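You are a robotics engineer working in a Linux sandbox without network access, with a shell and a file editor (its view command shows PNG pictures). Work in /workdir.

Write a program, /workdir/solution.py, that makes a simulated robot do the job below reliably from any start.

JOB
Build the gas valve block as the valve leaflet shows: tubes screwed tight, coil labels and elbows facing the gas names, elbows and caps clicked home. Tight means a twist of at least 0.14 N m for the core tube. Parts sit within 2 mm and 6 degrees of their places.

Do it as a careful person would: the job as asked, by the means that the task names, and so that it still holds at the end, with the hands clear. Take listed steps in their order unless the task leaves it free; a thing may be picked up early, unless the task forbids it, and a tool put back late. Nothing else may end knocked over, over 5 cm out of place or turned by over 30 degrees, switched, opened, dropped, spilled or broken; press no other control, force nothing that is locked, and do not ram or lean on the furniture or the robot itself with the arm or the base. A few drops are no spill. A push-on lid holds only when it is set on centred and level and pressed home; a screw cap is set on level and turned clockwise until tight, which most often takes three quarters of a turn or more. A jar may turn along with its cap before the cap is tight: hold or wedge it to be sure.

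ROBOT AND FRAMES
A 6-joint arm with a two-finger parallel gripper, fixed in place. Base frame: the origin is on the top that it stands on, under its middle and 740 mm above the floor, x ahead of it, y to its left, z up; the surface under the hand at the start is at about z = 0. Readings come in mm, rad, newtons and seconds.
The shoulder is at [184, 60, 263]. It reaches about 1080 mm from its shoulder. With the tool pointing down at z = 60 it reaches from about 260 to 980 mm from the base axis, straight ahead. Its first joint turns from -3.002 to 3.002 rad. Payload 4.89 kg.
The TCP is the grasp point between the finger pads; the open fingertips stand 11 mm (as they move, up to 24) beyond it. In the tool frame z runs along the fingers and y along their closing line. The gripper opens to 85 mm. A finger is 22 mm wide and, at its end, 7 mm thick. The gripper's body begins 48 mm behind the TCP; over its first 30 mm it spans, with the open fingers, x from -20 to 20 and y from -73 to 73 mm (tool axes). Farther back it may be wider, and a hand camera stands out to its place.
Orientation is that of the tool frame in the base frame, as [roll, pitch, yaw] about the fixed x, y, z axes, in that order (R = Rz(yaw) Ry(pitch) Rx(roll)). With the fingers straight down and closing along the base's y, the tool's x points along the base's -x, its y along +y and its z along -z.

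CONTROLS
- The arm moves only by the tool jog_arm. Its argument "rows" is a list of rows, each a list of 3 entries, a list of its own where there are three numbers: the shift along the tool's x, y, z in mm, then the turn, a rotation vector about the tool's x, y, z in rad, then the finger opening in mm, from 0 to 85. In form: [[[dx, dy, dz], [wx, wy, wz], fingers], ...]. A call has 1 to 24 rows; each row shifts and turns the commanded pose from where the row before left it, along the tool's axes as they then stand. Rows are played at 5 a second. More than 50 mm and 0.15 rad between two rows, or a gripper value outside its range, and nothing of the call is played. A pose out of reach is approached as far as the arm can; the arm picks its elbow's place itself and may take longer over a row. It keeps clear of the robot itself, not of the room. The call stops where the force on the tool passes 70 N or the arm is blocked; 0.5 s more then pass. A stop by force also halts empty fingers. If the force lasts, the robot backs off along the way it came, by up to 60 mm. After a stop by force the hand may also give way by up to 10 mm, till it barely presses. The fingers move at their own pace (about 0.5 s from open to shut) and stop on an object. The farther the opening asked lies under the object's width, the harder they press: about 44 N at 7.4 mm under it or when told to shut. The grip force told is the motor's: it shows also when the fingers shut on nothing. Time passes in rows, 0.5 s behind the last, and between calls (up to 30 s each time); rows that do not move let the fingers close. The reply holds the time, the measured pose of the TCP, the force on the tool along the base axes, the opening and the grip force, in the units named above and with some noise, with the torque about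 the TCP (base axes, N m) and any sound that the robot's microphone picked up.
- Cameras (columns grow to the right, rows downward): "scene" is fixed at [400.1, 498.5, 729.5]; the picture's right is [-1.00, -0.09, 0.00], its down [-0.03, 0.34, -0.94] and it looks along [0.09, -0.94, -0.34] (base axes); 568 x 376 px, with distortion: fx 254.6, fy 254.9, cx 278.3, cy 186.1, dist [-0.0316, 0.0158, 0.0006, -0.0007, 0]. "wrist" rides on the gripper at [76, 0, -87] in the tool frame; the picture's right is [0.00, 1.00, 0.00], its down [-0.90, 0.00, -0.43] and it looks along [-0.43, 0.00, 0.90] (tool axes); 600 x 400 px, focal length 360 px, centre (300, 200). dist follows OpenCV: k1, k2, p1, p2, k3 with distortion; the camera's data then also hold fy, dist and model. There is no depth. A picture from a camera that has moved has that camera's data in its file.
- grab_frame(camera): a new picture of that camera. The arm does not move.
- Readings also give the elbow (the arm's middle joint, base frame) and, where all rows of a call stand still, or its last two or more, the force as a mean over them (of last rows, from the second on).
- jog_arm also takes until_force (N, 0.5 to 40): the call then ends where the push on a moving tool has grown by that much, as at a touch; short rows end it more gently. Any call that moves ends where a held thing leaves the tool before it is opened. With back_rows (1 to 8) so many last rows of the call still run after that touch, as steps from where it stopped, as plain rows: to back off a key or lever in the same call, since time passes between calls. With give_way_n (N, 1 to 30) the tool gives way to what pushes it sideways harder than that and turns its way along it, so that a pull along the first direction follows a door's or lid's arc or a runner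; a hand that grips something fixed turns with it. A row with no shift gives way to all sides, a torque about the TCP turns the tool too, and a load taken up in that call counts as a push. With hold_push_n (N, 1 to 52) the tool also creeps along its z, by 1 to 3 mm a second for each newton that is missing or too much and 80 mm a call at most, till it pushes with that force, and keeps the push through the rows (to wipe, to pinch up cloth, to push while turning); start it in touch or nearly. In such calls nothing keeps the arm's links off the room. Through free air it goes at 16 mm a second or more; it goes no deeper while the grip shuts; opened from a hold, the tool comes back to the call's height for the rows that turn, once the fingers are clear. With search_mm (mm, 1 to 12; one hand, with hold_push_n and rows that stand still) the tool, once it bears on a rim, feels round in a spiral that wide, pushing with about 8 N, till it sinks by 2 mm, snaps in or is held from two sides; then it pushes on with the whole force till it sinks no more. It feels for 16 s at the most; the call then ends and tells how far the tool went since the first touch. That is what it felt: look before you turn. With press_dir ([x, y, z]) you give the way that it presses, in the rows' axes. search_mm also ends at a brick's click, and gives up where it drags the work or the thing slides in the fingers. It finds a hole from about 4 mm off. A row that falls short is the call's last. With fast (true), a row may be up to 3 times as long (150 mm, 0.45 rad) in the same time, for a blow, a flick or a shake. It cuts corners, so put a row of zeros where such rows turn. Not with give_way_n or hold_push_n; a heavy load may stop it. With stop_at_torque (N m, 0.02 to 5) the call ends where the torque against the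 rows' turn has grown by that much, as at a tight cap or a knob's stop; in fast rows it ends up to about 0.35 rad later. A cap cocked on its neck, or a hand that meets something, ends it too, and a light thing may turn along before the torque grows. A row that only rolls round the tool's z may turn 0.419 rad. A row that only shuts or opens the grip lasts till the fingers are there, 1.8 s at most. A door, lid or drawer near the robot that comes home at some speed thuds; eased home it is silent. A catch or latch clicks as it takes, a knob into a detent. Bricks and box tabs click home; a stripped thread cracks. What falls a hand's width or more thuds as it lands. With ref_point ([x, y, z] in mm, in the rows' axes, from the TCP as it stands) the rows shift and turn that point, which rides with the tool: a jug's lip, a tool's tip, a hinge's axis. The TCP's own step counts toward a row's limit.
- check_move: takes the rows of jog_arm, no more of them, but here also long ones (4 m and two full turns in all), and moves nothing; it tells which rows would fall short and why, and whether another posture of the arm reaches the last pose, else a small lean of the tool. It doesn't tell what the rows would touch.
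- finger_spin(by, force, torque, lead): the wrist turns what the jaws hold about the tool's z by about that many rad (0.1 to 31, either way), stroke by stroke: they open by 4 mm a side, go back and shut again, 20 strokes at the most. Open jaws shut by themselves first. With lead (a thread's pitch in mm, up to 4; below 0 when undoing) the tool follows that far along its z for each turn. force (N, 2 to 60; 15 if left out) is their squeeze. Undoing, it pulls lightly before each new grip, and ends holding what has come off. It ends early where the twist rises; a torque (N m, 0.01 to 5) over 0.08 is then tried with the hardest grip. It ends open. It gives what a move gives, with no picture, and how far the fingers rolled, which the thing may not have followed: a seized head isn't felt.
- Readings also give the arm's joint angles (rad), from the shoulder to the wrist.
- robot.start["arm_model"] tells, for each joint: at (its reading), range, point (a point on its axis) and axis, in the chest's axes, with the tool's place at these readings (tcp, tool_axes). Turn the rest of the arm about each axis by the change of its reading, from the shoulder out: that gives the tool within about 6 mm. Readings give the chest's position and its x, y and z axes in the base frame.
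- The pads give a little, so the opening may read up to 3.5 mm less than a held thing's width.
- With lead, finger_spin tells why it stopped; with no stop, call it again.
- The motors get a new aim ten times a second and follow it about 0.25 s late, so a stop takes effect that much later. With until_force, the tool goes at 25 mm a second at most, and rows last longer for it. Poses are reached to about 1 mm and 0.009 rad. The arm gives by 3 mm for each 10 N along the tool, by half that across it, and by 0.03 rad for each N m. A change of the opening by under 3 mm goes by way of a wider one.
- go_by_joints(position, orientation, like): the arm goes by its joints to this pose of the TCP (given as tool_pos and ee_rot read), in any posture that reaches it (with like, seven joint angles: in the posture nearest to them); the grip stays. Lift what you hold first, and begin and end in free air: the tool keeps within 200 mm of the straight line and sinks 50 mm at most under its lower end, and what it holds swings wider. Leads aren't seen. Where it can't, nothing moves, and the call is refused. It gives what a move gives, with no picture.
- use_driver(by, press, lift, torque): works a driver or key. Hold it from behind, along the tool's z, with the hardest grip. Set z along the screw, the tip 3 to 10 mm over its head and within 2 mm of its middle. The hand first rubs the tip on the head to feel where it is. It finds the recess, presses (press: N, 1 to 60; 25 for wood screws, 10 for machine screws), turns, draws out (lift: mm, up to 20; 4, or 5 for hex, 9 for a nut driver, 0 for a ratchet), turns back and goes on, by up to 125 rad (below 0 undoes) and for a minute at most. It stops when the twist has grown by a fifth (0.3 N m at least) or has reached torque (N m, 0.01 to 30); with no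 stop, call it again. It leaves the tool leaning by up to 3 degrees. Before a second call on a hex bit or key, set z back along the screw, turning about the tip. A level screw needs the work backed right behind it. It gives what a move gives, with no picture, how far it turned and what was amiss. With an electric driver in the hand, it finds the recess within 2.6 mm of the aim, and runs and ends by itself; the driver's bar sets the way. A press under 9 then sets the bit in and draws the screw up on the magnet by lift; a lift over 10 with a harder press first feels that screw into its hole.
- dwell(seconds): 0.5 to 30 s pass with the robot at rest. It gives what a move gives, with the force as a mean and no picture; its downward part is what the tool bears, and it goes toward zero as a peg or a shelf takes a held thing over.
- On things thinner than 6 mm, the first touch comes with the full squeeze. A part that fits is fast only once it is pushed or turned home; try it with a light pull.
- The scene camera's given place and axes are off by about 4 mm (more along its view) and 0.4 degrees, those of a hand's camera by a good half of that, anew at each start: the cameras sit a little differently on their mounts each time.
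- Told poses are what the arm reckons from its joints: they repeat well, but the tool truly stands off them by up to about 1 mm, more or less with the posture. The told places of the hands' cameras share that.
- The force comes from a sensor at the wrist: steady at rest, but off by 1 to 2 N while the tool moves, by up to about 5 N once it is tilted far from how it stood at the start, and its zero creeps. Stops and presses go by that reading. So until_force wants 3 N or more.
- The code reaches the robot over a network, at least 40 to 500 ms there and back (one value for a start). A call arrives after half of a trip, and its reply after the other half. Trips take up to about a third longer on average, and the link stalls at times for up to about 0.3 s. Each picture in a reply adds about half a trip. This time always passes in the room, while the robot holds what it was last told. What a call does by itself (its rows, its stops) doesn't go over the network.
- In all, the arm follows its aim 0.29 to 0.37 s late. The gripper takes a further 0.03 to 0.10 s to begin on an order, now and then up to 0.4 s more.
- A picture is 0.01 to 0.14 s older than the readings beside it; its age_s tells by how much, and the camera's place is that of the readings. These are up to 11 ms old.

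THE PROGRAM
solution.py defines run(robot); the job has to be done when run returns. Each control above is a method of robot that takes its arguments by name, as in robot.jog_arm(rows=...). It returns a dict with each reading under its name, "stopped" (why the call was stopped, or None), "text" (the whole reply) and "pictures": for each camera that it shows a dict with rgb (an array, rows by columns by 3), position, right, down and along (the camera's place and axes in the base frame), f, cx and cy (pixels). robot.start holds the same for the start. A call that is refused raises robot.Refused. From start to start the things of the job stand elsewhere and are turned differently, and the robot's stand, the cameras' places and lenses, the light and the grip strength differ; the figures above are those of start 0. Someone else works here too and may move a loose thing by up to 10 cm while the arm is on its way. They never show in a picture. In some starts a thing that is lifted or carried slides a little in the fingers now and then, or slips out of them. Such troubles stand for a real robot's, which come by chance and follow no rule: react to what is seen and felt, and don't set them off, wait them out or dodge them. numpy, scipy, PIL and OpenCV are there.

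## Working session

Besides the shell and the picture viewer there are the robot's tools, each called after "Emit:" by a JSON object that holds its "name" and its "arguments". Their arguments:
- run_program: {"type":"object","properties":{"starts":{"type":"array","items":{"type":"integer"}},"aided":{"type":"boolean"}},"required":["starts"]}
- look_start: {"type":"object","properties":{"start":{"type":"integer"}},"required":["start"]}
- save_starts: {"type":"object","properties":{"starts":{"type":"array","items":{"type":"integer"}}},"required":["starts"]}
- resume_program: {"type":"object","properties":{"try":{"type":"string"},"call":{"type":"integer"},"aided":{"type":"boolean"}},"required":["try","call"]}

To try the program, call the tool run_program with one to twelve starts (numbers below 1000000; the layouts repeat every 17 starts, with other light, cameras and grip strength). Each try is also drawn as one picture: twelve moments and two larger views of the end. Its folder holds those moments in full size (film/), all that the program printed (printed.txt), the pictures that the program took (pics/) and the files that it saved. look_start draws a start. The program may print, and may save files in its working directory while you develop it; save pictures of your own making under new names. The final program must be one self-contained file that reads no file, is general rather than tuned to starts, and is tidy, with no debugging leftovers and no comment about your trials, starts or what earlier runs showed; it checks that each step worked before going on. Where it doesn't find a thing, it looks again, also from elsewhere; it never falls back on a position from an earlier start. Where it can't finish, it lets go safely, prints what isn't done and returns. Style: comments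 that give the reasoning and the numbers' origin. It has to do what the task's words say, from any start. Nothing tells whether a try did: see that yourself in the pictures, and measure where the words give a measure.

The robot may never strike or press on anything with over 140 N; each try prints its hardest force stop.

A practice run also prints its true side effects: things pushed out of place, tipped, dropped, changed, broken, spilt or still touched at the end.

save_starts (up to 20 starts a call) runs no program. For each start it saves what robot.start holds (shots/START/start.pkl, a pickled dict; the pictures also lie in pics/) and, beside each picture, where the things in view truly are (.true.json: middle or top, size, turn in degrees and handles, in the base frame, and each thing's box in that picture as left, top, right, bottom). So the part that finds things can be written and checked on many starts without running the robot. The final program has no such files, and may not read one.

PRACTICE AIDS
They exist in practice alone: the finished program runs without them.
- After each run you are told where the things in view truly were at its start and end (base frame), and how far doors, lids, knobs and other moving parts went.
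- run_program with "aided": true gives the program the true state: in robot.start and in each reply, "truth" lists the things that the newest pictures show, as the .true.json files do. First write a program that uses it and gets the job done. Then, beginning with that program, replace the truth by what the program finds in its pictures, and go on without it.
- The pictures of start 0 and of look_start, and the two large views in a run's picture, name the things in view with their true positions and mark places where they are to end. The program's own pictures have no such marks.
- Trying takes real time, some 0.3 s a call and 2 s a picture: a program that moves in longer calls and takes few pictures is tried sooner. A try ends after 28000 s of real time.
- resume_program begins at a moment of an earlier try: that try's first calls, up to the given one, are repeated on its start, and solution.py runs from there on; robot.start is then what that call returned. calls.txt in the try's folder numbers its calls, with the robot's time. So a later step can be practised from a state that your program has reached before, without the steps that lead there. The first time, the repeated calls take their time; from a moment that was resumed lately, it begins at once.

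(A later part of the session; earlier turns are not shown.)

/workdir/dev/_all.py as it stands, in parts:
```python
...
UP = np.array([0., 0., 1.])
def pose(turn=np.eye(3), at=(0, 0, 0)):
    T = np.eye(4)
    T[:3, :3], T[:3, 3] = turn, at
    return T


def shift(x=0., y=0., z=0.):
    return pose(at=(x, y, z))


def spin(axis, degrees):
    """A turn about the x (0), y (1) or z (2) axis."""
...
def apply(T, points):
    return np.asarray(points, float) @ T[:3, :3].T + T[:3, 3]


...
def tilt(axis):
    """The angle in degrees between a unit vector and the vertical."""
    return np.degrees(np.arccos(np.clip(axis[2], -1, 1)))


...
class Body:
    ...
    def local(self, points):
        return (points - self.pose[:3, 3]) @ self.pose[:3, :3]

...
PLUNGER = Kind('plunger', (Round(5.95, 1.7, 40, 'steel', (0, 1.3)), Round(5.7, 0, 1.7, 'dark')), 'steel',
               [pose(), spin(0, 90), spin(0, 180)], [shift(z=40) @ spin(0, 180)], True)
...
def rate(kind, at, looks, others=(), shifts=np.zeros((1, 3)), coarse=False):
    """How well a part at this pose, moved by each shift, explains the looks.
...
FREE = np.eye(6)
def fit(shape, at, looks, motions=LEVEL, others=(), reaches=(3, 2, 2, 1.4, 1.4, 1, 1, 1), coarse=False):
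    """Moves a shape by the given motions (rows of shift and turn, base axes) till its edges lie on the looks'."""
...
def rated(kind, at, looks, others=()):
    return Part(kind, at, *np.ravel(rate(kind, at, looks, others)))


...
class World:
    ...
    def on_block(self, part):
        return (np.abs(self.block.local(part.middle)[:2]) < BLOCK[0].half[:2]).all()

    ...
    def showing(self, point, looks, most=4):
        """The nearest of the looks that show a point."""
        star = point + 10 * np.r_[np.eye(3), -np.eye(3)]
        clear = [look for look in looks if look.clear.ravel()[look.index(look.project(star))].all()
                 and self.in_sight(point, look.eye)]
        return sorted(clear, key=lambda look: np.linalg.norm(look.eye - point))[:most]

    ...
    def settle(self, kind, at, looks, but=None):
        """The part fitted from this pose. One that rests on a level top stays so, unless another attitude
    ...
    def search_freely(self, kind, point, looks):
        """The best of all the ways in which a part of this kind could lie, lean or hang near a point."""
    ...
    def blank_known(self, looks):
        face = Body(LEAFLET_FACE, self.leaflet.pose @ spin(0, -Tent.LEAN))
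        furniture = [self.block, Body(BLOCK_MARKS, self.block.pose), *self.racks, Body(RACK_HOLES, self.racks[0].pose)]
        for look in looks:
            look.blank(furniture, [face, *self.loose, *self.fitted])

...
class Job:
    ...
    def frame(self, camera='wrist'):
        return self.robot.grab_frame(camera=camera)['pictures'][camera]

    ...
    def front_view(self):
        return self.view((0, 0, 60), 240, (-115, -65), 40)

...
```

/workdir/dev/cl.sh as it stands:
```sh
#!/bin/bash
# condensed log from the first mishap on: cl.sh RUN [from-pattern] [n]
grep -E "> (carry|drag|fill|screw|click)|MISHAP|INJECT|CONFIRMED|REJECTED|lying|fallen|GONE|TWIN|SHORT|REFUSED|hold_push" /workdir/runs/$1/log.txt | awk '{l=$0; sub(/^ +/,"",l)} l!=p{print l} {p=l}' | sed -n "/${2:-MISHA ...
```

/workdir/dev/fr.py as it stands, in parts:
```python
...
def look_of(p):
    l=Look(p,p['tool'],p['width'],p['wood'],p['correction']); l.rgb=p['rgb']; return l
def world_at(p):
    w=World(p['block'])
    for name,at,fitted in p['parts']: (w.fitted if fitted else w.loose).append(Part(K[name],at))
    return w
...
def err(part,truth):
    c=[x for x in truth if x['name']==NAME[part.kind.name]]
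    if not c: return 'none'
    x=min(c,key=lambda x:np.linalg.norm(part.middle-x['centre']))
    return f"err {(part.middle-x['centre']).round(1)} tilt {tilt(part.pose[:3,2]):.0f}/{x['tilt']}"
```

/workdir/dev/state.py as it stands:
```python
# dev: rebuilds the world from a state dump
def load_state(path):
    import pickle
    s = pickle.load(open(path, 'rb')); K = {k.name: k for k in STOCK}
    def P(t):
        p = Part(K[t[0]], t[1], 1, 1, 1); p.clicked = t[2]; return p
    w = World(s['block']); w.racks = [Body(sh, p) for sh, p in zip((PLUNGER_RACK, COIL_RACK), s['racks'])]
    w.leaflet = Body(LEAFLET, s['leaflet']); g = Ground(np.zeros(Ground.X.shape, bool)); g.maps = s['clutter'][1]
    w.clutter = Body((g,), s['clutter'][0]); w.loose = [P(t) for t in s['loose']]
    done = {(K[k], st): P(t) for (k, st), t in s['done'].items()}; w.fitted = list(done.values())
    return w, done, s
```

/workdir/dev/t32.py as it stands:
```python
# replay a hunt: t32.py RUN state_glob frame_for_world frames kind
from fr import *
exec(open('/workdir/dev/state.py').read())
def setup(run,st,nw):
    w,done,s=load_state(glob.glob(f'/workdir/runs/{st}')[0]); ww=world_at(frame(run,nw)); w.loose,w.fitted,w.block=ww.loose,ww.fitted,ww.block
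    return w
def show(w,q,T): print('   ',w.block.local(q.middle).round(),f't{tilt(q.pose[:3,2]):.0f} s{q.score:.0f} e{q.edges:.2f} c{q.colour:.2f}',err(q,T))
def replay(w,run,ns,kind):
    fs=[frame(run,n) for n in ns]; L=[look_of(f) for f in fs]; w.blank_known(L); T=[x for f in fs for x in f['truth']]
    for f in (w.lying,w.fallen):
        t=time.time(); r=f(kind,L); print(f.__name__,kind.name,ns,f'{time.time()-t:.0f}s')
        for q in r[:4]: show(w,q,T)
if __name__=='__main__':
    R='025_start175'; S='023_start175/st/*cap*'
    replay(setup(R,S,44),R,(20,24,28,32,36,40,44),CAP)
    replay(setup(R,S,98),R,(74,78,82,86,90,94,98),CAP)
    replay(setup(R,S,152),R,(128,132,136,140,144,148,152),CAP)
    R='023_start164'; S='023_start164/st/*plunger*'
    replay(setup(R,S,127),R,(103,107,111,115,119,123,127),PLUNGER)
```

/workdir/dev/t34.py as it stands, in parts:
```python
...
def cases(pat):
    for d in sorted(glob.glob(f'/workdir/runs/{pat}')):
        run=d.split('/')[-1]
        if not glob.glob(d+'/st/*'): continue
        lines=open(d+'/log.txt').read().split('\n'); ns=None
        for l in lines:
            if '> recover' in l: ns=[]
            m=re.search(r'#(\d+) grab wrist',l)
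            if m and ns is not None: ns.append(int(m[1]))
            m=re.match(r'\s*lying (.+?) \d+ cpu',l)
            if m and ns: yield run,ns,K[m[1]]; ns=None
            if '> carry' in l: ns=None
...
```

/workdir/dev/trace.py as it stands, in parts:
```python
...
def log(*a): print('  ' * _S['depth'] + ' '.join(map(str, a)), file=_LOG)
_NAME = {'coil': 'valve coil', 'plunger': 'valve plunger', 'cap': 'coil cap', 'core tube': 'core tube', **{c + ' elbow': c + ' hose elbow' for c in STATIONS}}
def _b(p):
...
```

View /workdir/v/a.png

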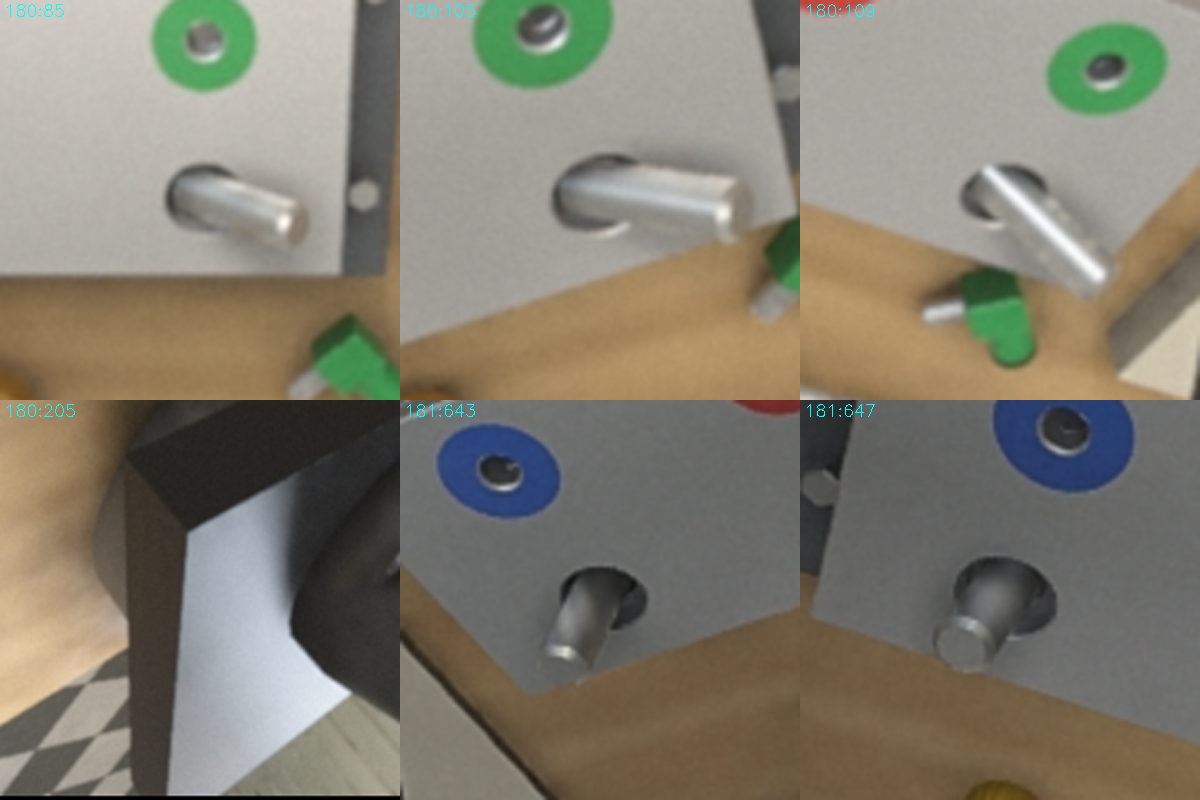

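```bash
cd /workdir/dev; export OMP_NUM_THREADS=1; cat > t37.py <<'E'
from t32 import *
def go(R,ns,blank=True):
    w=setup(R,R+'/st/*plunger*',ns[-1]); fs=[frame(R,n) for n in ns]; L=[look_of(f) for f in fs]; T=[x for f in fs for x in f['truth']]
    w.loose=[p for p in w.loose if not w.on_block(p)]; w.fitted=[]
    if blank: w.blank_known(L)
    print(R,ns,blank)
    for x in (-66,0,66):
        q=w.search_freely(PLUNGER,apply(w.block.pose,(x,20,52)),L); show(w,q,T)
    return w,L,T
if __name__=='__main__':
  for b in (True,False):
    go('032_start180',(85,89,93,97,101,105,109),b)
    go('032_start180',(105,109),b)
    go('032_start181',(643,647),b)
  w,L,T=go('032_start180',(185,189,193,197,201,205,209),True)
  p=frame('032_start180',213); q=[q for q in world_at(p).loose if q.kind is PLUNGER and w.block.local(q.middle)[0]>400][0]
  print(q.middle,len(w.showing(q.middle,L)),rate(PLUNGER,q.pose,w.showing(q.middle,L)))
E
python t37.py
```

```text
032_start180 (85, 89, 93, 97, 101, 105, 109) True
    [-74.  22.  48.] t56 s22 e0.38 c0.99 err [ 2.9 -0.2 -1.7] tilt 56/46
    [-10.   8.  41.] t81 s15 e-0.01 c1.00 err [-11.1 -64.5  -9.1] tilt 81/46
    [60. 28. 40.] t88 s13 e0.01 c0.99 err [   8.6 -135.1   -9.7] tilt 88/46
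032_start180 (105, 109) True
    [-74.  22.  49.] t90 s25 e0.49 c0.99 err [ 3.  -0.7 -1.1] tilt 90/46
    [-14.  14.  49.] t90 s10 e0.02 c0.99 err [ -5.6 -60.2  -1.1] tilt 90/46
    [87. 24. 40.] t87 s14 e-0.02 c0.99 err [   4.5 -161.9   -9.6] tilt 87/46
032_start181 (643, 647) True
    [-62.  12.  53.] t117 s21 e0.33 c0.97 err [-8.2 -5.1  6.2] tilt 117/0
    [-0. 10. 52.] t48 s19 e0.43 c0.96 err [-9.4 -1.1  5.1] tilt 48/0
    [81. 31. 41.] t93 s15 e0.28 c0.98 err [ 12.8 -14.6  -7.3] tilt 93/11
032_start180 (85, 89, 93, 97, 101, 105, 109) False
    [-74.  20.  50.] t50 s42 e0.49 c0.97 err [ 1.3 -0.8  0.3] tilt 50/46
    [ 9. 16. 48.] t63 s31 e0.26 c1.00 err [ -3.7 -83.4  -1.7] tilt 63/46
    [83. 38. 39.] t88 s34 e0.64 c0.99 err [  18.3 -157.2  -11.2] tilt 88/46
032_start180 (105, 109) False
    [-74.  22.  49.] t53 s39 e0.46 c0.96 err [ 2.8 -0.5 -1. ] tilt 53/46
    [-1. 29. 49.] t90 s30 e0.26 c0.99 err [  9.4 -73.8  -1.1] tilt 90/46
    [75. 29. 49.] t90 s37 e0.35 c0.98 err [   9.4 -149.2   -1.1] tilt 90/46
032_start181 (643, 647) False
    [-74.   6.  55.] t135 s44 e0.44 c0.95 err [-13.4   6.6   7.9] tilt 135/0
    [-1.  9. 53.] t127 s41 e0.41 c0.98 err [-10.4  -0.8   5.8] tilt 127/0
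    [69.  8. 52.] t52 s42 e0.47 c0.91 err [-9.7 -2.   3.6] tilt 52/11
032_start180 (185, 189, 193, 197, 201, 205, 209) True
    [-56.  10.  40.] t4 snan e0.00 c0.00 err [189.6 -93.6  20. ] tilt 4/0
    [10. 10. 40.] t4 snan e0.00 c0.00 err [ 189.6 -159.6   20. ] tilt 4/0
    [76. 10. 40.] t4 snan e0.00 c0.00 err [ 189.5 -225.6   20. ] tilt 4/0
[-99.3   39.65  20.  ] 0 (array([nan]), array([0.]), array([0.]))/workdir/dev/_all.py:647: RuntimeWarning: invalid value encountered in divide
  return sums[0] / len(looks), sums[1] / (sums[2] + 1), sums[3] / (sums[4] + 1)
```

```bash
cd /workdir/dev; export OMP_NUM_THREADS=1; cat > t38.py <<'E'
from t32 import *
import re
def leaning(seat):
    return [seat@shift(z=16)@spin(2,way)@shift(x=2)@spin(1,lean)@shift(z=-inside) for way in range(0,360,15)
            for lean,inside in ((11,15),*itertools.product(range(20,61,8),(5,10)))]
def go(R,ns):
    fs=[frame(R,n) for n in ns]; w=world_at(fs[-1]); L=[look_of(f) for f in fs]; T=[x for f in fs for x in f['truth'] or []]
    for x in (-66,0,66):
        seat=w.block.pose@shift(x,20,27); t=time.time(); O=[w.block]
        up=rated(PLUNGER,seat,L,O)
        c=sorted((rated(PLUNGER,a,L,O) for a in leaning(seat)),key=lambda q:-q.edges)[:4]
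        f=max((rated(PLUNGER,fit(PLUNGER.shape,q.pose,L,FREE,O),L,O) for q in c),key=lambda q:q.edges)
        tr=[x['tilt'] for x in T if x['name']=='valve plunger' and np.linalg.norm(up.middle-x['centre'])<20]
        print(R,ns,x,'truth',tr[:1],f'up {up.edges:.2f} | lean {c[0].edges:.2f} t{tilt(c[0].pose[:3,2]):.0f} | fit {f.edges:.2f} t{tilt(f.pose[:3,2]):.0f}',err(f,T) if tr else '',f'{time.time()-t:.1f}s',flush=True)
def fronts(pat):
    for d in sorted(glob.glob(f'/workdir/runs/{pat}')):
        s=open(d+'/log.txt').read(); s=s[:s.find('> fill core tube')]
        for m in list(re.finditer(r'> front_view.*?#(\d+) grab.*?#(\d+) grab',s,re.S))[-2:]: yield d.split('/')[-1],(int(m[1]),int(m[2]))
if __name__=='__main__':
    go('032_start180',(105,109)); go('032_start180',(89,93,105,109)); go('032_start181',(643,647))
    for R,ns in fronts('032_*'): go(R,ns)
E
timeout 550 python t38.py
```

```text
032_start180 (105, 109) -66 truth [46] up -0.14 | lean 0.41 t44 | fit 0.52 t51 err [ 1.1 -0.7  0.1] tilt 51/46 1.0s
032_start180 (105, 109) 0 truth [] up -0.21 | lean 0.21 t36 | fit 0.29 t43  0.9s
032_start180 (105, 109) 66 truth [] up -0.16 | lean 0.27 t44 | fit 0.31 t45  0.8s
032_start180 (89, 93, 105, 109) -66 truth [46] up -0.05 | lean 0.40 t44 | fit 0.50 t51 err [ 2.  -0.4  0.3] tilt 51/46 1.5s
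032_start180 (89, 93, 105, 109) 0 truth [] up -0.08 | lean 0.14 t60 | fit 0.20 t56  1.5s
032_start180 (89, 93, 105, 109) 66 truth [] up 0.02 | lean 0.17 t44 | fit 0.23 t45  1.5s
032_start181 (643, 647) -66 truth [0] up 0.44 | lean 0.21 t60 | fit 0.32 t21 err [ 1.2 -4.8 -2.7] tilt 21/0 0.8s
032_start181 (643, 647) 0 truth [0] up 0.47 | lean 0.23 t28 | fit 0.31 t20 err [-0.7  6.3  3.2] tilt 20/0 0.8s
032_start181 (643, 647) 66 truth [11] up -0.15 | lean 0.34 t11 | fit 0.46 t12 err [ 2.2 -2.7 -0.4] tilt 12/11 0.8s
032_start177 (130, 134) -66 truth [0] up 0.44 | lean 0.21 t28 | fit 0.40 t13 err [-1.3  0.8 -0.4] tilt 13/0 0.8s
032_start177 (130, 134) 0 truth [0] up 0.45 | lean 0.20 t28 | fit 0.24 t22 err [7.3 3.5 5.2] tilt 22/0 0.7s
032_start177 (130, 134) 66 truth [0] up 0.44 | lean 0.18 t60 | fit 0.22 t37 err [-1.1  1.9  3.5] tilt 37/0 0.8s
032_start178 (131, 135) -66 truth [0] up 0.40 | lean 0.21 t11 | fit 0.44 t52 err [-3.3  4.9  0.8] tilt 52/0 0.9s
032_start178 (131, 135) 0 truth [0] up 0.51 | lean 0.16 t28 | fit 0.53 t7 err [ 1.9  2.3 -0.2] tilt 7/0 0.7s
032_start178 (131, 135) 66 truth [0] up 0.44 | lean 0.18 t28 | fit 0.43 t11 err [ 3.4  0.5 -0.6] tilt 11/0 0.8s
032_start179 (130, 134) -66 truth [0] up 0.36 | lean 0.22 t20 | fit 0.29 t18 err [8.9 2.2 4.9] tilt 18/0 0.8s
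032_start179 (130, 134) 0 truth [0] up 0.44 | lean 0.22 t44 | fit 0.26 t24 err [-5.5  1.5  3. ] tilt 24/0 0.7s
032_start179 (130, 134) 66 truth [0] up 0.42 | lean 0.25 t36 | fit 0.42 t52 err [  1.1 -12.4  -0.9] tilt 52/0 0.7s
032_start180 (982, 986) -66 truth [65] up -0.03 | lean 0.60 t60 | fit 0.56 t66 err [ 1.2 -1.  -1.1] tilt 66/65 0.7s
032_start180 (982, 986) 0 truth [] up -0.21 | lean 0.21 t36 | fit 0.32 t41  0.7s
032_start180 (982, 986) 66 truth [] up -0.14 | lean 0.27 t44 | fit 0.44 t39  0.7s
032_start180 (1107, 1111) -66 truth [53] up -0.01 | lean 0.59 t60 | fit 0.62 t52 err [ 4.5 -0.4 -2.9] tilt 52/53 0.6s
032_start180 (1107, 1111) 0 truth [] up -0.20 | lean 0.25 t36 | fit 0.29 t45  0.6s
032_start180 (1107, 1111) 66 truth [] up -0.15 | lean 0.26 t44 | fit 0.43 t39  0.6s
032_start181 (659, 663) -66 truth [0] up 0.49 | lean 0.20 t60 | fit 0.44 t47 err [-3.  -5.   1.3] tilt 47/0 0.7s
032_start181 (659, 663) 0 truth [0] up 0.49 | lean 0.19 t28 | fit 0.26 t21 err [-4.8  3.1  7. ] tilt 21/0 0.7s
032_start181 (659, 663) 66 truth [11] up -0.13 | lean 0.40 t11 | fit 0.47 t12 err [ 2.1 -2.8 -0.5] tilt 12/11 0.7s
032_start181 (667, 671) -66 truth [0] up 0.44 | lean 0.22 t20 | fit 0.40 t42 err [-3.1 -4.7  1.7] tilt 42/0 0.6s
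032_start181 (667, 671) 0 truth [0] up 0.47 | lean 0.23 t28 | fit 0.26 t23 err [-3.2 -5.9  2.1] tilt 23/0 0.6s
032_start181 (667, 671) 66 truth [11] up -0.09 | lean 0.37 t11 | fit 0.39 t11 err [ 1.9 -2.9 -0.6] tilt 11/11 0.6s
032_start182 (130, 134) -66 truth [0] up 0.40 | lean 0.20 t20 | fit 0.26 t33 err [-6.2  3.  13.5] tilt 33/0 0.6s
032_start182 (130, 134) 0 truth [0] up 0.43 | lean 0.23 t60 | fit 0.28 t21 err [-4.1 -5.4  3.2] tilt 21/0 0.6s
032_start182 (130, 134) 66 truth [0] up 0.44 | lean 0.22 t28 | fit 0.33 t54 err [-6.6  3.8  2.6] tilt 54/0 0.6s
032_start183 (106, 110) -66 truth [] up -0.11 | lean 0.24 t44 | fit 0.31 t33  0.7s
032_start183 (106, 110) 0 truth [] up -0.11 | lean 0.28 t36 | fit 0.26 t39  0.6s
032_start183 (106, 110) 66 truth [] up -0.09 | lean 0.20 t44 | fit 0.28 t49  0.7s
032_start183 (197, 201) -66 truth [0] up 0.38 | lean 0.19 t20 | fit 0.29 t55 err [-2.7  6.4  1.5] tilt 55/0 0.7s
032_start183 (197, 201) 0 truth [0] up 0.48 | lean 0.20 t28 | fit 0.28 t21 err [-8.   2.9  4.5] tilt 21/0 0.6s
032_start183 (197, 201) 66 truth [0] up 0.41 | lean 0.23 t60 | fit 0.29 t44 err [ 4.1 -5.4 10.2] tilt 44/0 0.7s
032_start184 (171, 175) -66 truth [23] up -0.11 | lean 0.37 t28 | fit 0.50 t23 err [ 0.6 -0.3 -0.5] tilt 23/23 0.9s
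032_start184 (171, 175) 0 truth [] up -0.07 | lean 0.20 t36 | fit 0.28 t39  0.9s
032_start184 (171, 175) 66 truth [] up -0.14 | lean 0.26 t44 | fit 0.32 t48  0.9s
032_start184 (254, 258) -66 truth [0] up 0.40 | lean 0.22 t36 | fit 0.31 t26 err [-5.1  3.3  1.7] tilt 26/0 0.7s
032_start184 (254, 258) 0 truth [0] up 0.36 | lean 0.24 t28 | fit 0.40 t43 err [ 3.4  5.3 10. ] tilt 43/0 0.6s
032_start184 (254, 258) 66 truth [0] up 0.35 | lean 0.24 t28 | fit 0.33 t22 err [-7.1 -2.3 14.5] tilt 22/0 0.6s
```

```bash
cd /workdir/dev; export OMP_NUM_THREADS=1; cat > t39.py <<'E'
from t38 import *
def go2(R,ns):
    w=setup(R,R+'/st/*plunger*',ns[-1]); fs=[frame(R,n) for n in ns]; L=[look_of(f) for f in fs]; T=[x for f in fs for x in f['truth'] or []]
    w.loose=[p for p in w.loose if not w.on_block(p)]; w.fitted=[]; w.blank_known(L); out=[]
    for x in (-66,0,66):
        seat=w.block.pose@shift(x,20,27); O=[w.block]; V=w.showing(seat[:3,3]+25*UP,L)
        up=rated(PLUNGER,seat,V,O)
        c=sorted((rated(PLUNGER,a,V,O) for a in leaning(seat)),key=lambda q:-q.edges)[:4]
        f=w.settle(PLUNGER,c[0].pose,V)
        tr=[x['tilt'] for x in T if x['name']=='valve plunger' and np.linalg.norm(up.middle-x['centre'])<20]
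        out.append(f'{tr[-1:]} up {up.edges:.2f} lean {c[0].edges:.2f} t{tilt(c[0].pose[:3,2]):.0f} fit {f.edges:.2f} t{tilt(f.pose[:3,2]):.0f}'+(' '+err(f,T[::-1])[4:-10] if tr and tr[-1] else ''))
    print(R[-3:],ns[-1],*out,sep=' | ',flush=True)
if __name__=='__main__':
    go2('032_start180',(85,89,93,97,101,105,109)); go2('032_start180',(173,177,181))
    for R,ns in fronts('032_*'): go2(R,ns)
    for R in ('032_start181','032_start183','032_start184','023_start164'):
        for run,ns,kind in __import__('t34').cases(R):
            if kind.name=='plunger': go2(run,ns)
E
timeout 550 python t39.py 2>&1 | cut -c1-230
```

```text
180 | 109 | [46] up 0.03 lean 0.41 t44 fit 0.43 t50 [ 0.8 -0.9  0.4]  | [] up -0.05 lean 0.14 t60 fit 0.04 t55 | [] up 0.14 lean 0.24 t44 fit -0.00 t50
180 | 181 | [46] up -0.04 lean 0.39 t44 fit 0.63 t49 [ 0.3 -0.7  0.7]  | [] up 0.05 lean 0.23 t44 fit 0.15 t44 | [] up -0.00 lean 0.15 t52 fit 0.15 t47
177 | 134 | [0] up 0.30 lean 0.26 t11 fit 0.49 t16 | [0] up 0.48 lean 0.24 t11 fit 0.48 t9 | [0] up 0.29 lean 0.26 t11 fit 0.25 t14
178 | 135 | [0] up 0.40 lean 0.24 t11 fit 0.38 t10 | [0] up 0.54 lean 0.32 t11 fit 0.48 t3 | [0] up 0.42 lean 0.27 t60 fit 0.27 t60
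179 | 134 | [0] up 0.34 lean 0.33 t11 fit 0.31 t54 | [0] up 0.44 lean 0.36 t11 fit 0.55 t9 | [0] up 0.27 lean 0.41 t44 fit 0.39 t44
180 | 986 | [65] up 0.11 lean 0.73 t60 fit 0.72 t66 [ 0.9 -1.2 -0.6]  | [] up -0.01 lean 0.17 t44 fit 0.03 t50 | [] up 0.01 lean 0.22 t44 fit 0.17 t69
180 | 1111 | [53] up 0.14 lean 0.68 t60 fit 0.68 t60 [ 1.4 -1.3 -1. ]  | [] up -0.04 lean 0.17 t52 fit 0.09 t52 | [] up 0.01 lean 0.21 t44 fit 0.15 t50
181 | 663 | [0] up 0.53 lean 0.31 t11 fit 0.43 t10 | [0] up 0.51 lean 0.36 t11 fit 0.46 t10 | [11] up -0.15 lean 0.39 t11 fit 0.38 t12 [ 2.2 -2.9 -0.7] 
181 | 671 | [0] up 0.46 lean 0.27 t52 fit 0.15 t70 | [0] up 0.54 lean 0.35 t11 fit 0.64 t8 | [11] up -0.07 lean 0.30 t11 fit 0.26 t13 [ 1.7 -2.2  0.2] 
182 | 134 | [0] up 0.49 lean 0.20 t11 fit 0.40 t49 | [0] up 0.48 lean 0.38 t11 fit 0.40 t10 | [0] up 0.46 lean 0.30 t60 fit 0.20 t60
183 | 110 | [] up 0.05 lean 0.12 t44 fit 0.16 t47 | [] up 0.08 lean 0.17 t44 fit 0.12 t44 | [] up 0.10 lean 0.19 t52 fit 0.15 t52
183 | 201 | [0] up 0.32 lean 0.28 t11 fit 0.24 t18 | [0] up 0.44 lean 0.31 t11 fit 0.43 t9 | [0] up 0.35 lean 0.28 t11 fit 0.34 t10
184 | 175 | [23] up -0.01 lean 0.40 t20 fit 0.54 t23 [ 0.3 -0.4 -0.3]  | [] up 0.09 lean 0.27 t52 fit 0.09 t62 | [] up -0.02 lean 0.17 t36 fit 0.11 t36
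184 | 258 | [0] up 0.42 lean 0.31 t11 fit 0.29 t11 | [0] up 0.35 lean 0.51 t28 fit 0.46 t28 | [0] up 0.32 lean 0.29 t28 fit 0.31 t28
181 | 127 | [0] up 0.32 lean 0.42 t11 fit 0.29 t11 | [] up -0.05 lean 0.20 t60 fit 0.15 t60 | [] up -0.00 lean 0.20 t60 fit 0.20 t60
181 | 178 | [0] up 0.34 lean 0.35 t11 fit 0.28 t22 | [] up -0.07 lean 0.17 t60 fit -0.01 t37 | [] up 0.01 lean 0.16 t60 fit 0.18 t60
181 | 223 | [0] up 0.36 lean 0.34 t11 fit 0.25 t24 | [] up -0.07 lean 0.17 t60 fit 0.06 t36 | [] up 0.00 lean 0.16 t60 fit 0.13 t39
181 | 283 | [0] up 0.36 lean 0.33 t11 fit 0.17 t27 | [] up -0.12 lean 0.16 t44 fit 0.06 t37 | [] up 0.05 lean 0.19 t60 fit 0.14 t60
181 | 379 | [0] up 0.44 lean 0.18 t11 fit 0.21 t32 | [] up -0.02 lean 0.13 t11 fit 0.14 t12 | [] up -0.06 lean 0.22 t60 fit 0.09 t45
181 | 607 | [0] up 0.29 lean 0.41 t11 fit 0.25 t24 | [0] up 0.41 lean 0.23 t44 fit 0.20 t36 | [] up 0.01 lean 0.23 t60 fit 0.15 t60
183 | 110 | [] up 0.07 lean 0.09 t28 fit 0.01 t26 | [] up 0.04 lean 0.13 t28 fit 0.17 t28 | [] up 0.01 lean 0.15 t52 fit 0.02 t52
184 | 175 | [23] up -0.08 lean 0.43 t28 fit 0.58 t25 [ 0.6 -0.5 -0.6]  | [] up 0.01 lean 0.15 t52 fit 0.15 t52 | [] up 0.18 lean 0.20 t44 fit 0.16 t56
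164 | 127 | [0] up 0.31 lean 0.20 t28 fit 0.07 t31 | [] up -0.03 lean 0.15 t44 fit 0.14 t44 | [] up -0.01 lean 0.21 t11 fit 0.18 t11
```

```bash
cd /workdir/dev; export OMP_NUM_THREADS=1; grep -B14 -A12 "does not stand where" ../runs/032_start182/log.txt | cut -c1-170 | head -60; grep -E "> inspect|rate coil|TWIN" ../runs/032_start182/log.txt | tail -45 | cut -c1-140 | head -30;  ./cl.sh 032_start182 "carry <coil" 30 180; cat t6.py | head -30
```

```text
        #418 t1098 jog 19 {'until_force': 6.0} -> [ 65.3  15.5 126.6] F[-0.7 -2.4  0.1] w31.9 stopped in row 9: FORCE 
        #419 t1121 jog 3 {'hold_push_n': 10, 'search_mm': 3, 'press_dir': [-0.5046702815114839, -0.0013749566491608103, 0.863311077453158]} -> [67.  14.8 96.1] F[ 0.  14.
      > let_go
        #420 t1124 jog 2  -> [66.9 14.9 96.1] F[0.7 0.  1.6] w40.5  
        #421 t1128 jog 4 {'until_force': 15} -> [ 74.  -16.8 143.5] F[ 0.9 -0.8  2. ] w40.5  
        = <coil [67.1 19.9 54.7] t1> [err [  1.   -0.9 -57.2] tilt 1/0 yaw 2]
      #422 grab wrist
      > sight_seated <coil [66. 20. 55.] t0> [1]
        rate coil [66.  20.  56.8] 42 e0.23 c0.76 [err [ 0.4 -0.8  1.9] tilt 0/0 yaw -15]
        rate coil [66.  20.  40.2] 36 e0.25 c0.72 [err [ -5.1   4.6 -14.7] tilt 0/0 yaw 75]
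        rate coil [66.  20.  52.2] 49 e0.30 c0.72 [err [-10.6  -0.8  -2.8] tilt 0/0 yaw 165]
        rate coil [66.  20.  42.5] 20 e0.16 c0.75 [err [ -5.1  -6.3 -12.5] tilt 0/0 yaw -105]
        rate coil [67.2 20.3 55. ] 62 e0.27 c0.78 [err [ 0.6 -2.1  0. ] tilt 0/0 yaw -15]
        = False 
      ! MISHAP the part does not stand where it was put
    > recover
      > come_free
      #424 t1135 jog 24  -> [ 72.4 -68.1 233. ] F[0.7 0.6 1.4] w40.5  
      #425 t1137 jog 3  -> [ 68.7 -68.6 237.4] F[ 0.8 -0.2  1.3] w85.1  
      #426 grab wrist
      #428 t1141 jog 11  -> [119.9 -25.1 237.6] F[-1.   0.8  1.8] w85.1  
      #429 t1143 jog 3  -> [119.4 -25.1 237.6] F[0.1 0.7 1.3] w85.1  
      #430 grab wrist
      #432 t1150 jog 21  -> [ 17.8 -25.7 237. ] F[ 0.2 -0.3  0.6] w85.1  
      #433 t1152 jog 3  -> [ 18.1 -25.6 237. ] F[-0.1 -0.5  0.6] w85.1  
      #434 grab wrist
      > follow_block
      rate coil [-0.  20.  55.3] 105 e0.47 c0.70 [err [-12.    0.7   0.3] tilt 0/0 yaw 179]
      rate coil [-0. 20. 55.] 85 e0.44 c0.64 [err [-7.2 -4.7  0. ] tilt 0/0 yaw -97]
      rate coil [ 0.1 20.2 55. ] 247 e0.84 c0.81 [err [-0.8  0.5  0. ] tilt 0/0 yaw -0]
      rate coil [66.  20.  54.9] 244 e0.80 c0.83 [err [-0.4  0.1 -0.1] tilt 0/0 yaw -0]
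      rate coil [66.  20.  54.8] 45 e0.30 c0.64 [err [-6.1  4.1 -0.2] tilt 0/0 yaw 80]
      rate coil [66. 20. 55.] 99 e0.41 c0.73 [err [-11.1  -2.    0.1] tilt 0/0 yaw 172]
      rate coil [66.  20.  53.5] 88 e0.46 c0.64 [err [-5.  -6.7 -1.4] tilt 0/0 yaw -98]
      rate coil [66.8 19.8 55. ] 122 e0.45 c0.79 [err [-0.3 -2.1  0. ] tilt 0/0 yaw -15]
        rate coil [66.  20.  55.3] 219 e0.81 c0.84 [err [-1.1  0.5  0.4] tilt 0/0 yaw -0]
        rate coil [66.  20.  54.2] 18 e0.27 c0.59 [err [-6.6  6.  -0.7] tilt 0/0 yaw 90]
        rate coil [66.  20.  55.9] 36 e0.25 c0.69 [err [-12.1   0.6   0.9] tilt 0/0 yaw 180]
        rate coil [66.  20.  54.3] 9 e0.27 c0.57 [err [-6.6 -4.9 -0.6] tilt 0/0 yaw -90]
        rate coil [66.2 20.2 55. ] 212 e0.76 c0.86 [err [-0.9  0.3  0. ] tilt 0/0 yaw -0]
  > inspect
      rate coil [-66.   20.   55.7] 234 e0.85 c0.80 [err [-1.9 -0.4  0.8] tilt 0/0 yaw -0]
      rate coil [-66.  20.  55.] 72 e0.46 c0.58 [err [-6.7  4.9 -0. ] tilt 0/0 yaw 82]
      rate coil [-66.   20.   55.8] 81 e0.41 c0.68 [err [-12.8  -0.3   0.8] tilt 0/0 yaw 177]
      rate coil [-66.   20.   56.1] 22 e0.27 c0.59 [err [-8.1 -5.9  1.2] tilt 0/0 yaw -99]
      rate coil [-66.   20.1  55.7] 228 e0.86 c0.76 [err [-1.7 -0.4  0.8] tilt 0/0 yaw 0]
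      rate coil [-0.  20.  55.2] 249 e0.85 c0.81 [err [-1.   0.5  0.3] tilt 0/0 yaw 0]
      rate coil [-0.  20.  54.8] 87 e0.45 c0.64 [err [-7.2  5.9 -0.1] tilt 0/0 yaw 97]
      rate coil [-0.  20.  55.3] 103 e0.47 c0.69 [err [-12.    0.5   0.4] tilt 0/0 yaw 180]
      rate coil [-0. 20. 55.] 86 e0.44 c0.64 [err [-7.2 -4.9  0.1] tilt 0/0 yaw -97]
      rate coil [ 0.1 20.1 55.2] 246 e0.84 c0.80 [err [-0.9  0.4  0.2] tilt 0/0 yaw 0]
      rate coil [66.  20.  55.2] 241 e0.84 c0.84 [err [-1.2  0.6  0.3] tilt 0/0 yaw 1]
      rate coil [66.  20.  55.8] 26 e0.26 c0.61 [err [-7.3  5.9  0.8] tilt 0/0 yaw 97]
      rate coil [66.  20.  55.4] 99 e0.41 c0.75 [err [-12.1   0.5   0.4] tilt 0/0 yaw -179]
      rate coil [66.  20.  54.1] 61 e0.43 c0.60 [err [-6.6 -5.  -0.9] tilt 0/0 yaw -89]
      rate coil [66.4 20.1 55. ] 244 e0.85 c0.85 [err [-1.1  0.1  0. ] tilt 0/0 yaw -0]
  > inspect
> carry <coil [  30.8 -196.9   -0. ] t0> <move c3.0 w32 o48 lean 0/0> <target [-66.  20.  55.]> True
> fill coil red
> carry <coil [ 115.9 -190.3   -0.4] t1> <move c3.2 w32 o48 lean 1/0> <target [-0. 20. 55.]> True
> fill coil blue
> carry <coil [ 382.8 -108.8   -0. ] t0> <move c5.1 w32 o48 lean 30/30> <target [66. 20. 55.]> True
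#419 t1121 jog 3 {'hold_push_n': 10, 'search_mm': 3, 'press_dir': [-0.5046702815114839, -0.0013749566491608103, 0.863311077453158]} -> [67.  14.8 96.1] F[ 0.  14.1  5.6] w31.9  
! MISHAP the part does not stand where it was put
> fill coil blue
> carry <coil [66.  20.  54.9] t0> <move c3.3 w32 o48 lean 0/0> <target [66. 20. 55.]> True
> fill cap green
> carry <cap [136.9 114.1  -0. ] t0> <move c8.0 w22 o38 lean 0/0> <target [-66.   20.   89.5]> True
INJECT cap [135.7 115.8  88.8] 1/9
! MISHAP the part slipped out
lying cap 7 cpu 0: <cap [131.6 117.6  -0. ] t0> e0.90 c0.97 [err [-1.2 -0.1  0.3] tilt 0/0]
CONFIRMED <cap [131.4 117.5  -0. ] t0> e0.91 c0.92 [err [-1.3  0.   0.3] tilt 0/0]
> carry <cap [ 220.2 -135.2   -0. ] t0> <move c7.9 w22 o38 lean 0/0> <target [-66.   20.   89.5]> True
#537 t1330 jog 3 {'hold_push_n': 10, 'search_mm': 3, 'press_dir': [-0.0029999955000020247, -0.0015926457495540791, 0.9999942317366217]} -> [-66.   20.1 117.5] F[0.5 1.6 3.5] w22.0 
> fill cap red
> carry <cap [366.7  62.4  -0. ] t0> <move c7.9 w22 o38 lean 0/0> <target [ 0.  20.  89.5]> True
#556 t1370 jog 3 {'hold_push_n': 10, 'search_mm': 3, 'press_dir': [2.710505431213761e-20, -0.0005926535550994539, 0.9999998243808663]} -> [  0.2  19.7 117. ] F[1.1 0.3 2.8] w21.6 s
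> fill cap blue
> carry <cap [131.3 117.1  -0. ] t0> <move c8.4 w22 o38 lean 0/0> <target [66.  20.  89.5]> True
! MISHAP the part is not between the fingers
recheck <cap [129.7 117.7  -0. ] t0> moved 1.7 e-0.02 c0.00 [err [-8.2 63.7  0.3] tilt 0/0] GONE
lying cap 7 cpu 0: <cap [193.6 125.6  -0. ] t0> e0.90 c0.98 [err [-0.4 -0.3  0.3] tilt 0/0]
CONFIRMED <cap [193.6 125.7  -0. ] t0> e0.92 c0.93 [err [-0.4 -0.2  0.3] tilt 0/0]
> carry <cap [193.6 125.7  -0. ] t0> <move c7.9 w22 o38 lean 0/0> <target [66.  20.  89.5]> True
#624 t1493 jog 3 {'hold_push_n': 10, 'search_mm': 3, 'press_dir': [0.0019999986666669337, 0.0055926132503009, 0.9999823611856192]} -> [ 66.2  19.9 117.3] F[0.6 0.7 2.4] w22.0 stopp
from t1 import *
np.set_printoptions(legacy='1.25')
import t1
NAME={'coil':'valve coil','plunger':'valve plunger','cap':'coil cap','core tube':'core tube',**{c+' elbow':c+' hose elbow' for c in STATIONS}}
def err(p,T):
    c=[x for x in T if x['name']==NAME[p.kind.name]]
    x=min(c,key=lambda x:np.linalg.norm(p.middle-x['centre']))
    return p.middle-x['centre'],x
def desc(p,T):
    e,x=err(p,T)
    return f"{p.kind.name:12s} sc {p.score:5.0f} e {p.edges:.2f} c {p.colour:.2f} err {e.round(1)} tilt {tilt(p.pose[:3,2]):.0f}/{x['tilt']} yaw {(np.degrees(np.arctan2(p.pose[1,0],p.pose[0,0]))-x['yaw']+180)%360-180 if not p.kind.is_round else 0:.0f}"
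if __name__=='__main__':
  for n in (map(int,sys.argv[1:]) if sys.argv[1:] else ALL):
    B,L,T=prepared(n); t=time.time(); t1.LOG=[]
    w=World(B); w.map_bench(L); t2=time.time(); [w.loose.extend([p]*w.is_new(p)) for k in STOCK for p in w.lying(k,L)]
    print(n,len(w.loose),'searches',len(t1.LOG),round(t2-t,1),round(time.time()-t2,1))
    for p in w.loose:
        e,x=err(p,T)
        if len(sys.argv)==2 or p.edges<.62 or (np.abs(e).max()>2.2 and x['tilt'] not in (37,)) or abs(tilt(p.pose[:3,2])-x['tilt'])>3 or (p.kind is COIL and abs(float(desc(p,T).split()[-1]))>3): print('  ',desc(p,T))
    print('   labels',[round(label_reading(p.pose,w.showing(p.middle,L)),2) for p in w.loose if p.kind is COIL],[round(p.edges,2) for p in w.loose if p.kind in (COIL,PLUNGER)])
    pickle.dump([(p.kind.name,p.pose) for p in w.loose],open(f'../v/loose{n}.pkl','wb'))
    for k,p,s,xy,tag in t1.LOG:
        if len(sys.argv)==2: print(k.name,round(s,2),np.round(xy),tag,round(p.edges,2) if p else None,end=' | ')
        if p and p not in w.loose and p.edges>.45: print('     rej',desc(p,T),round(s,2),apply(inverse(B),p.middle).round())
```

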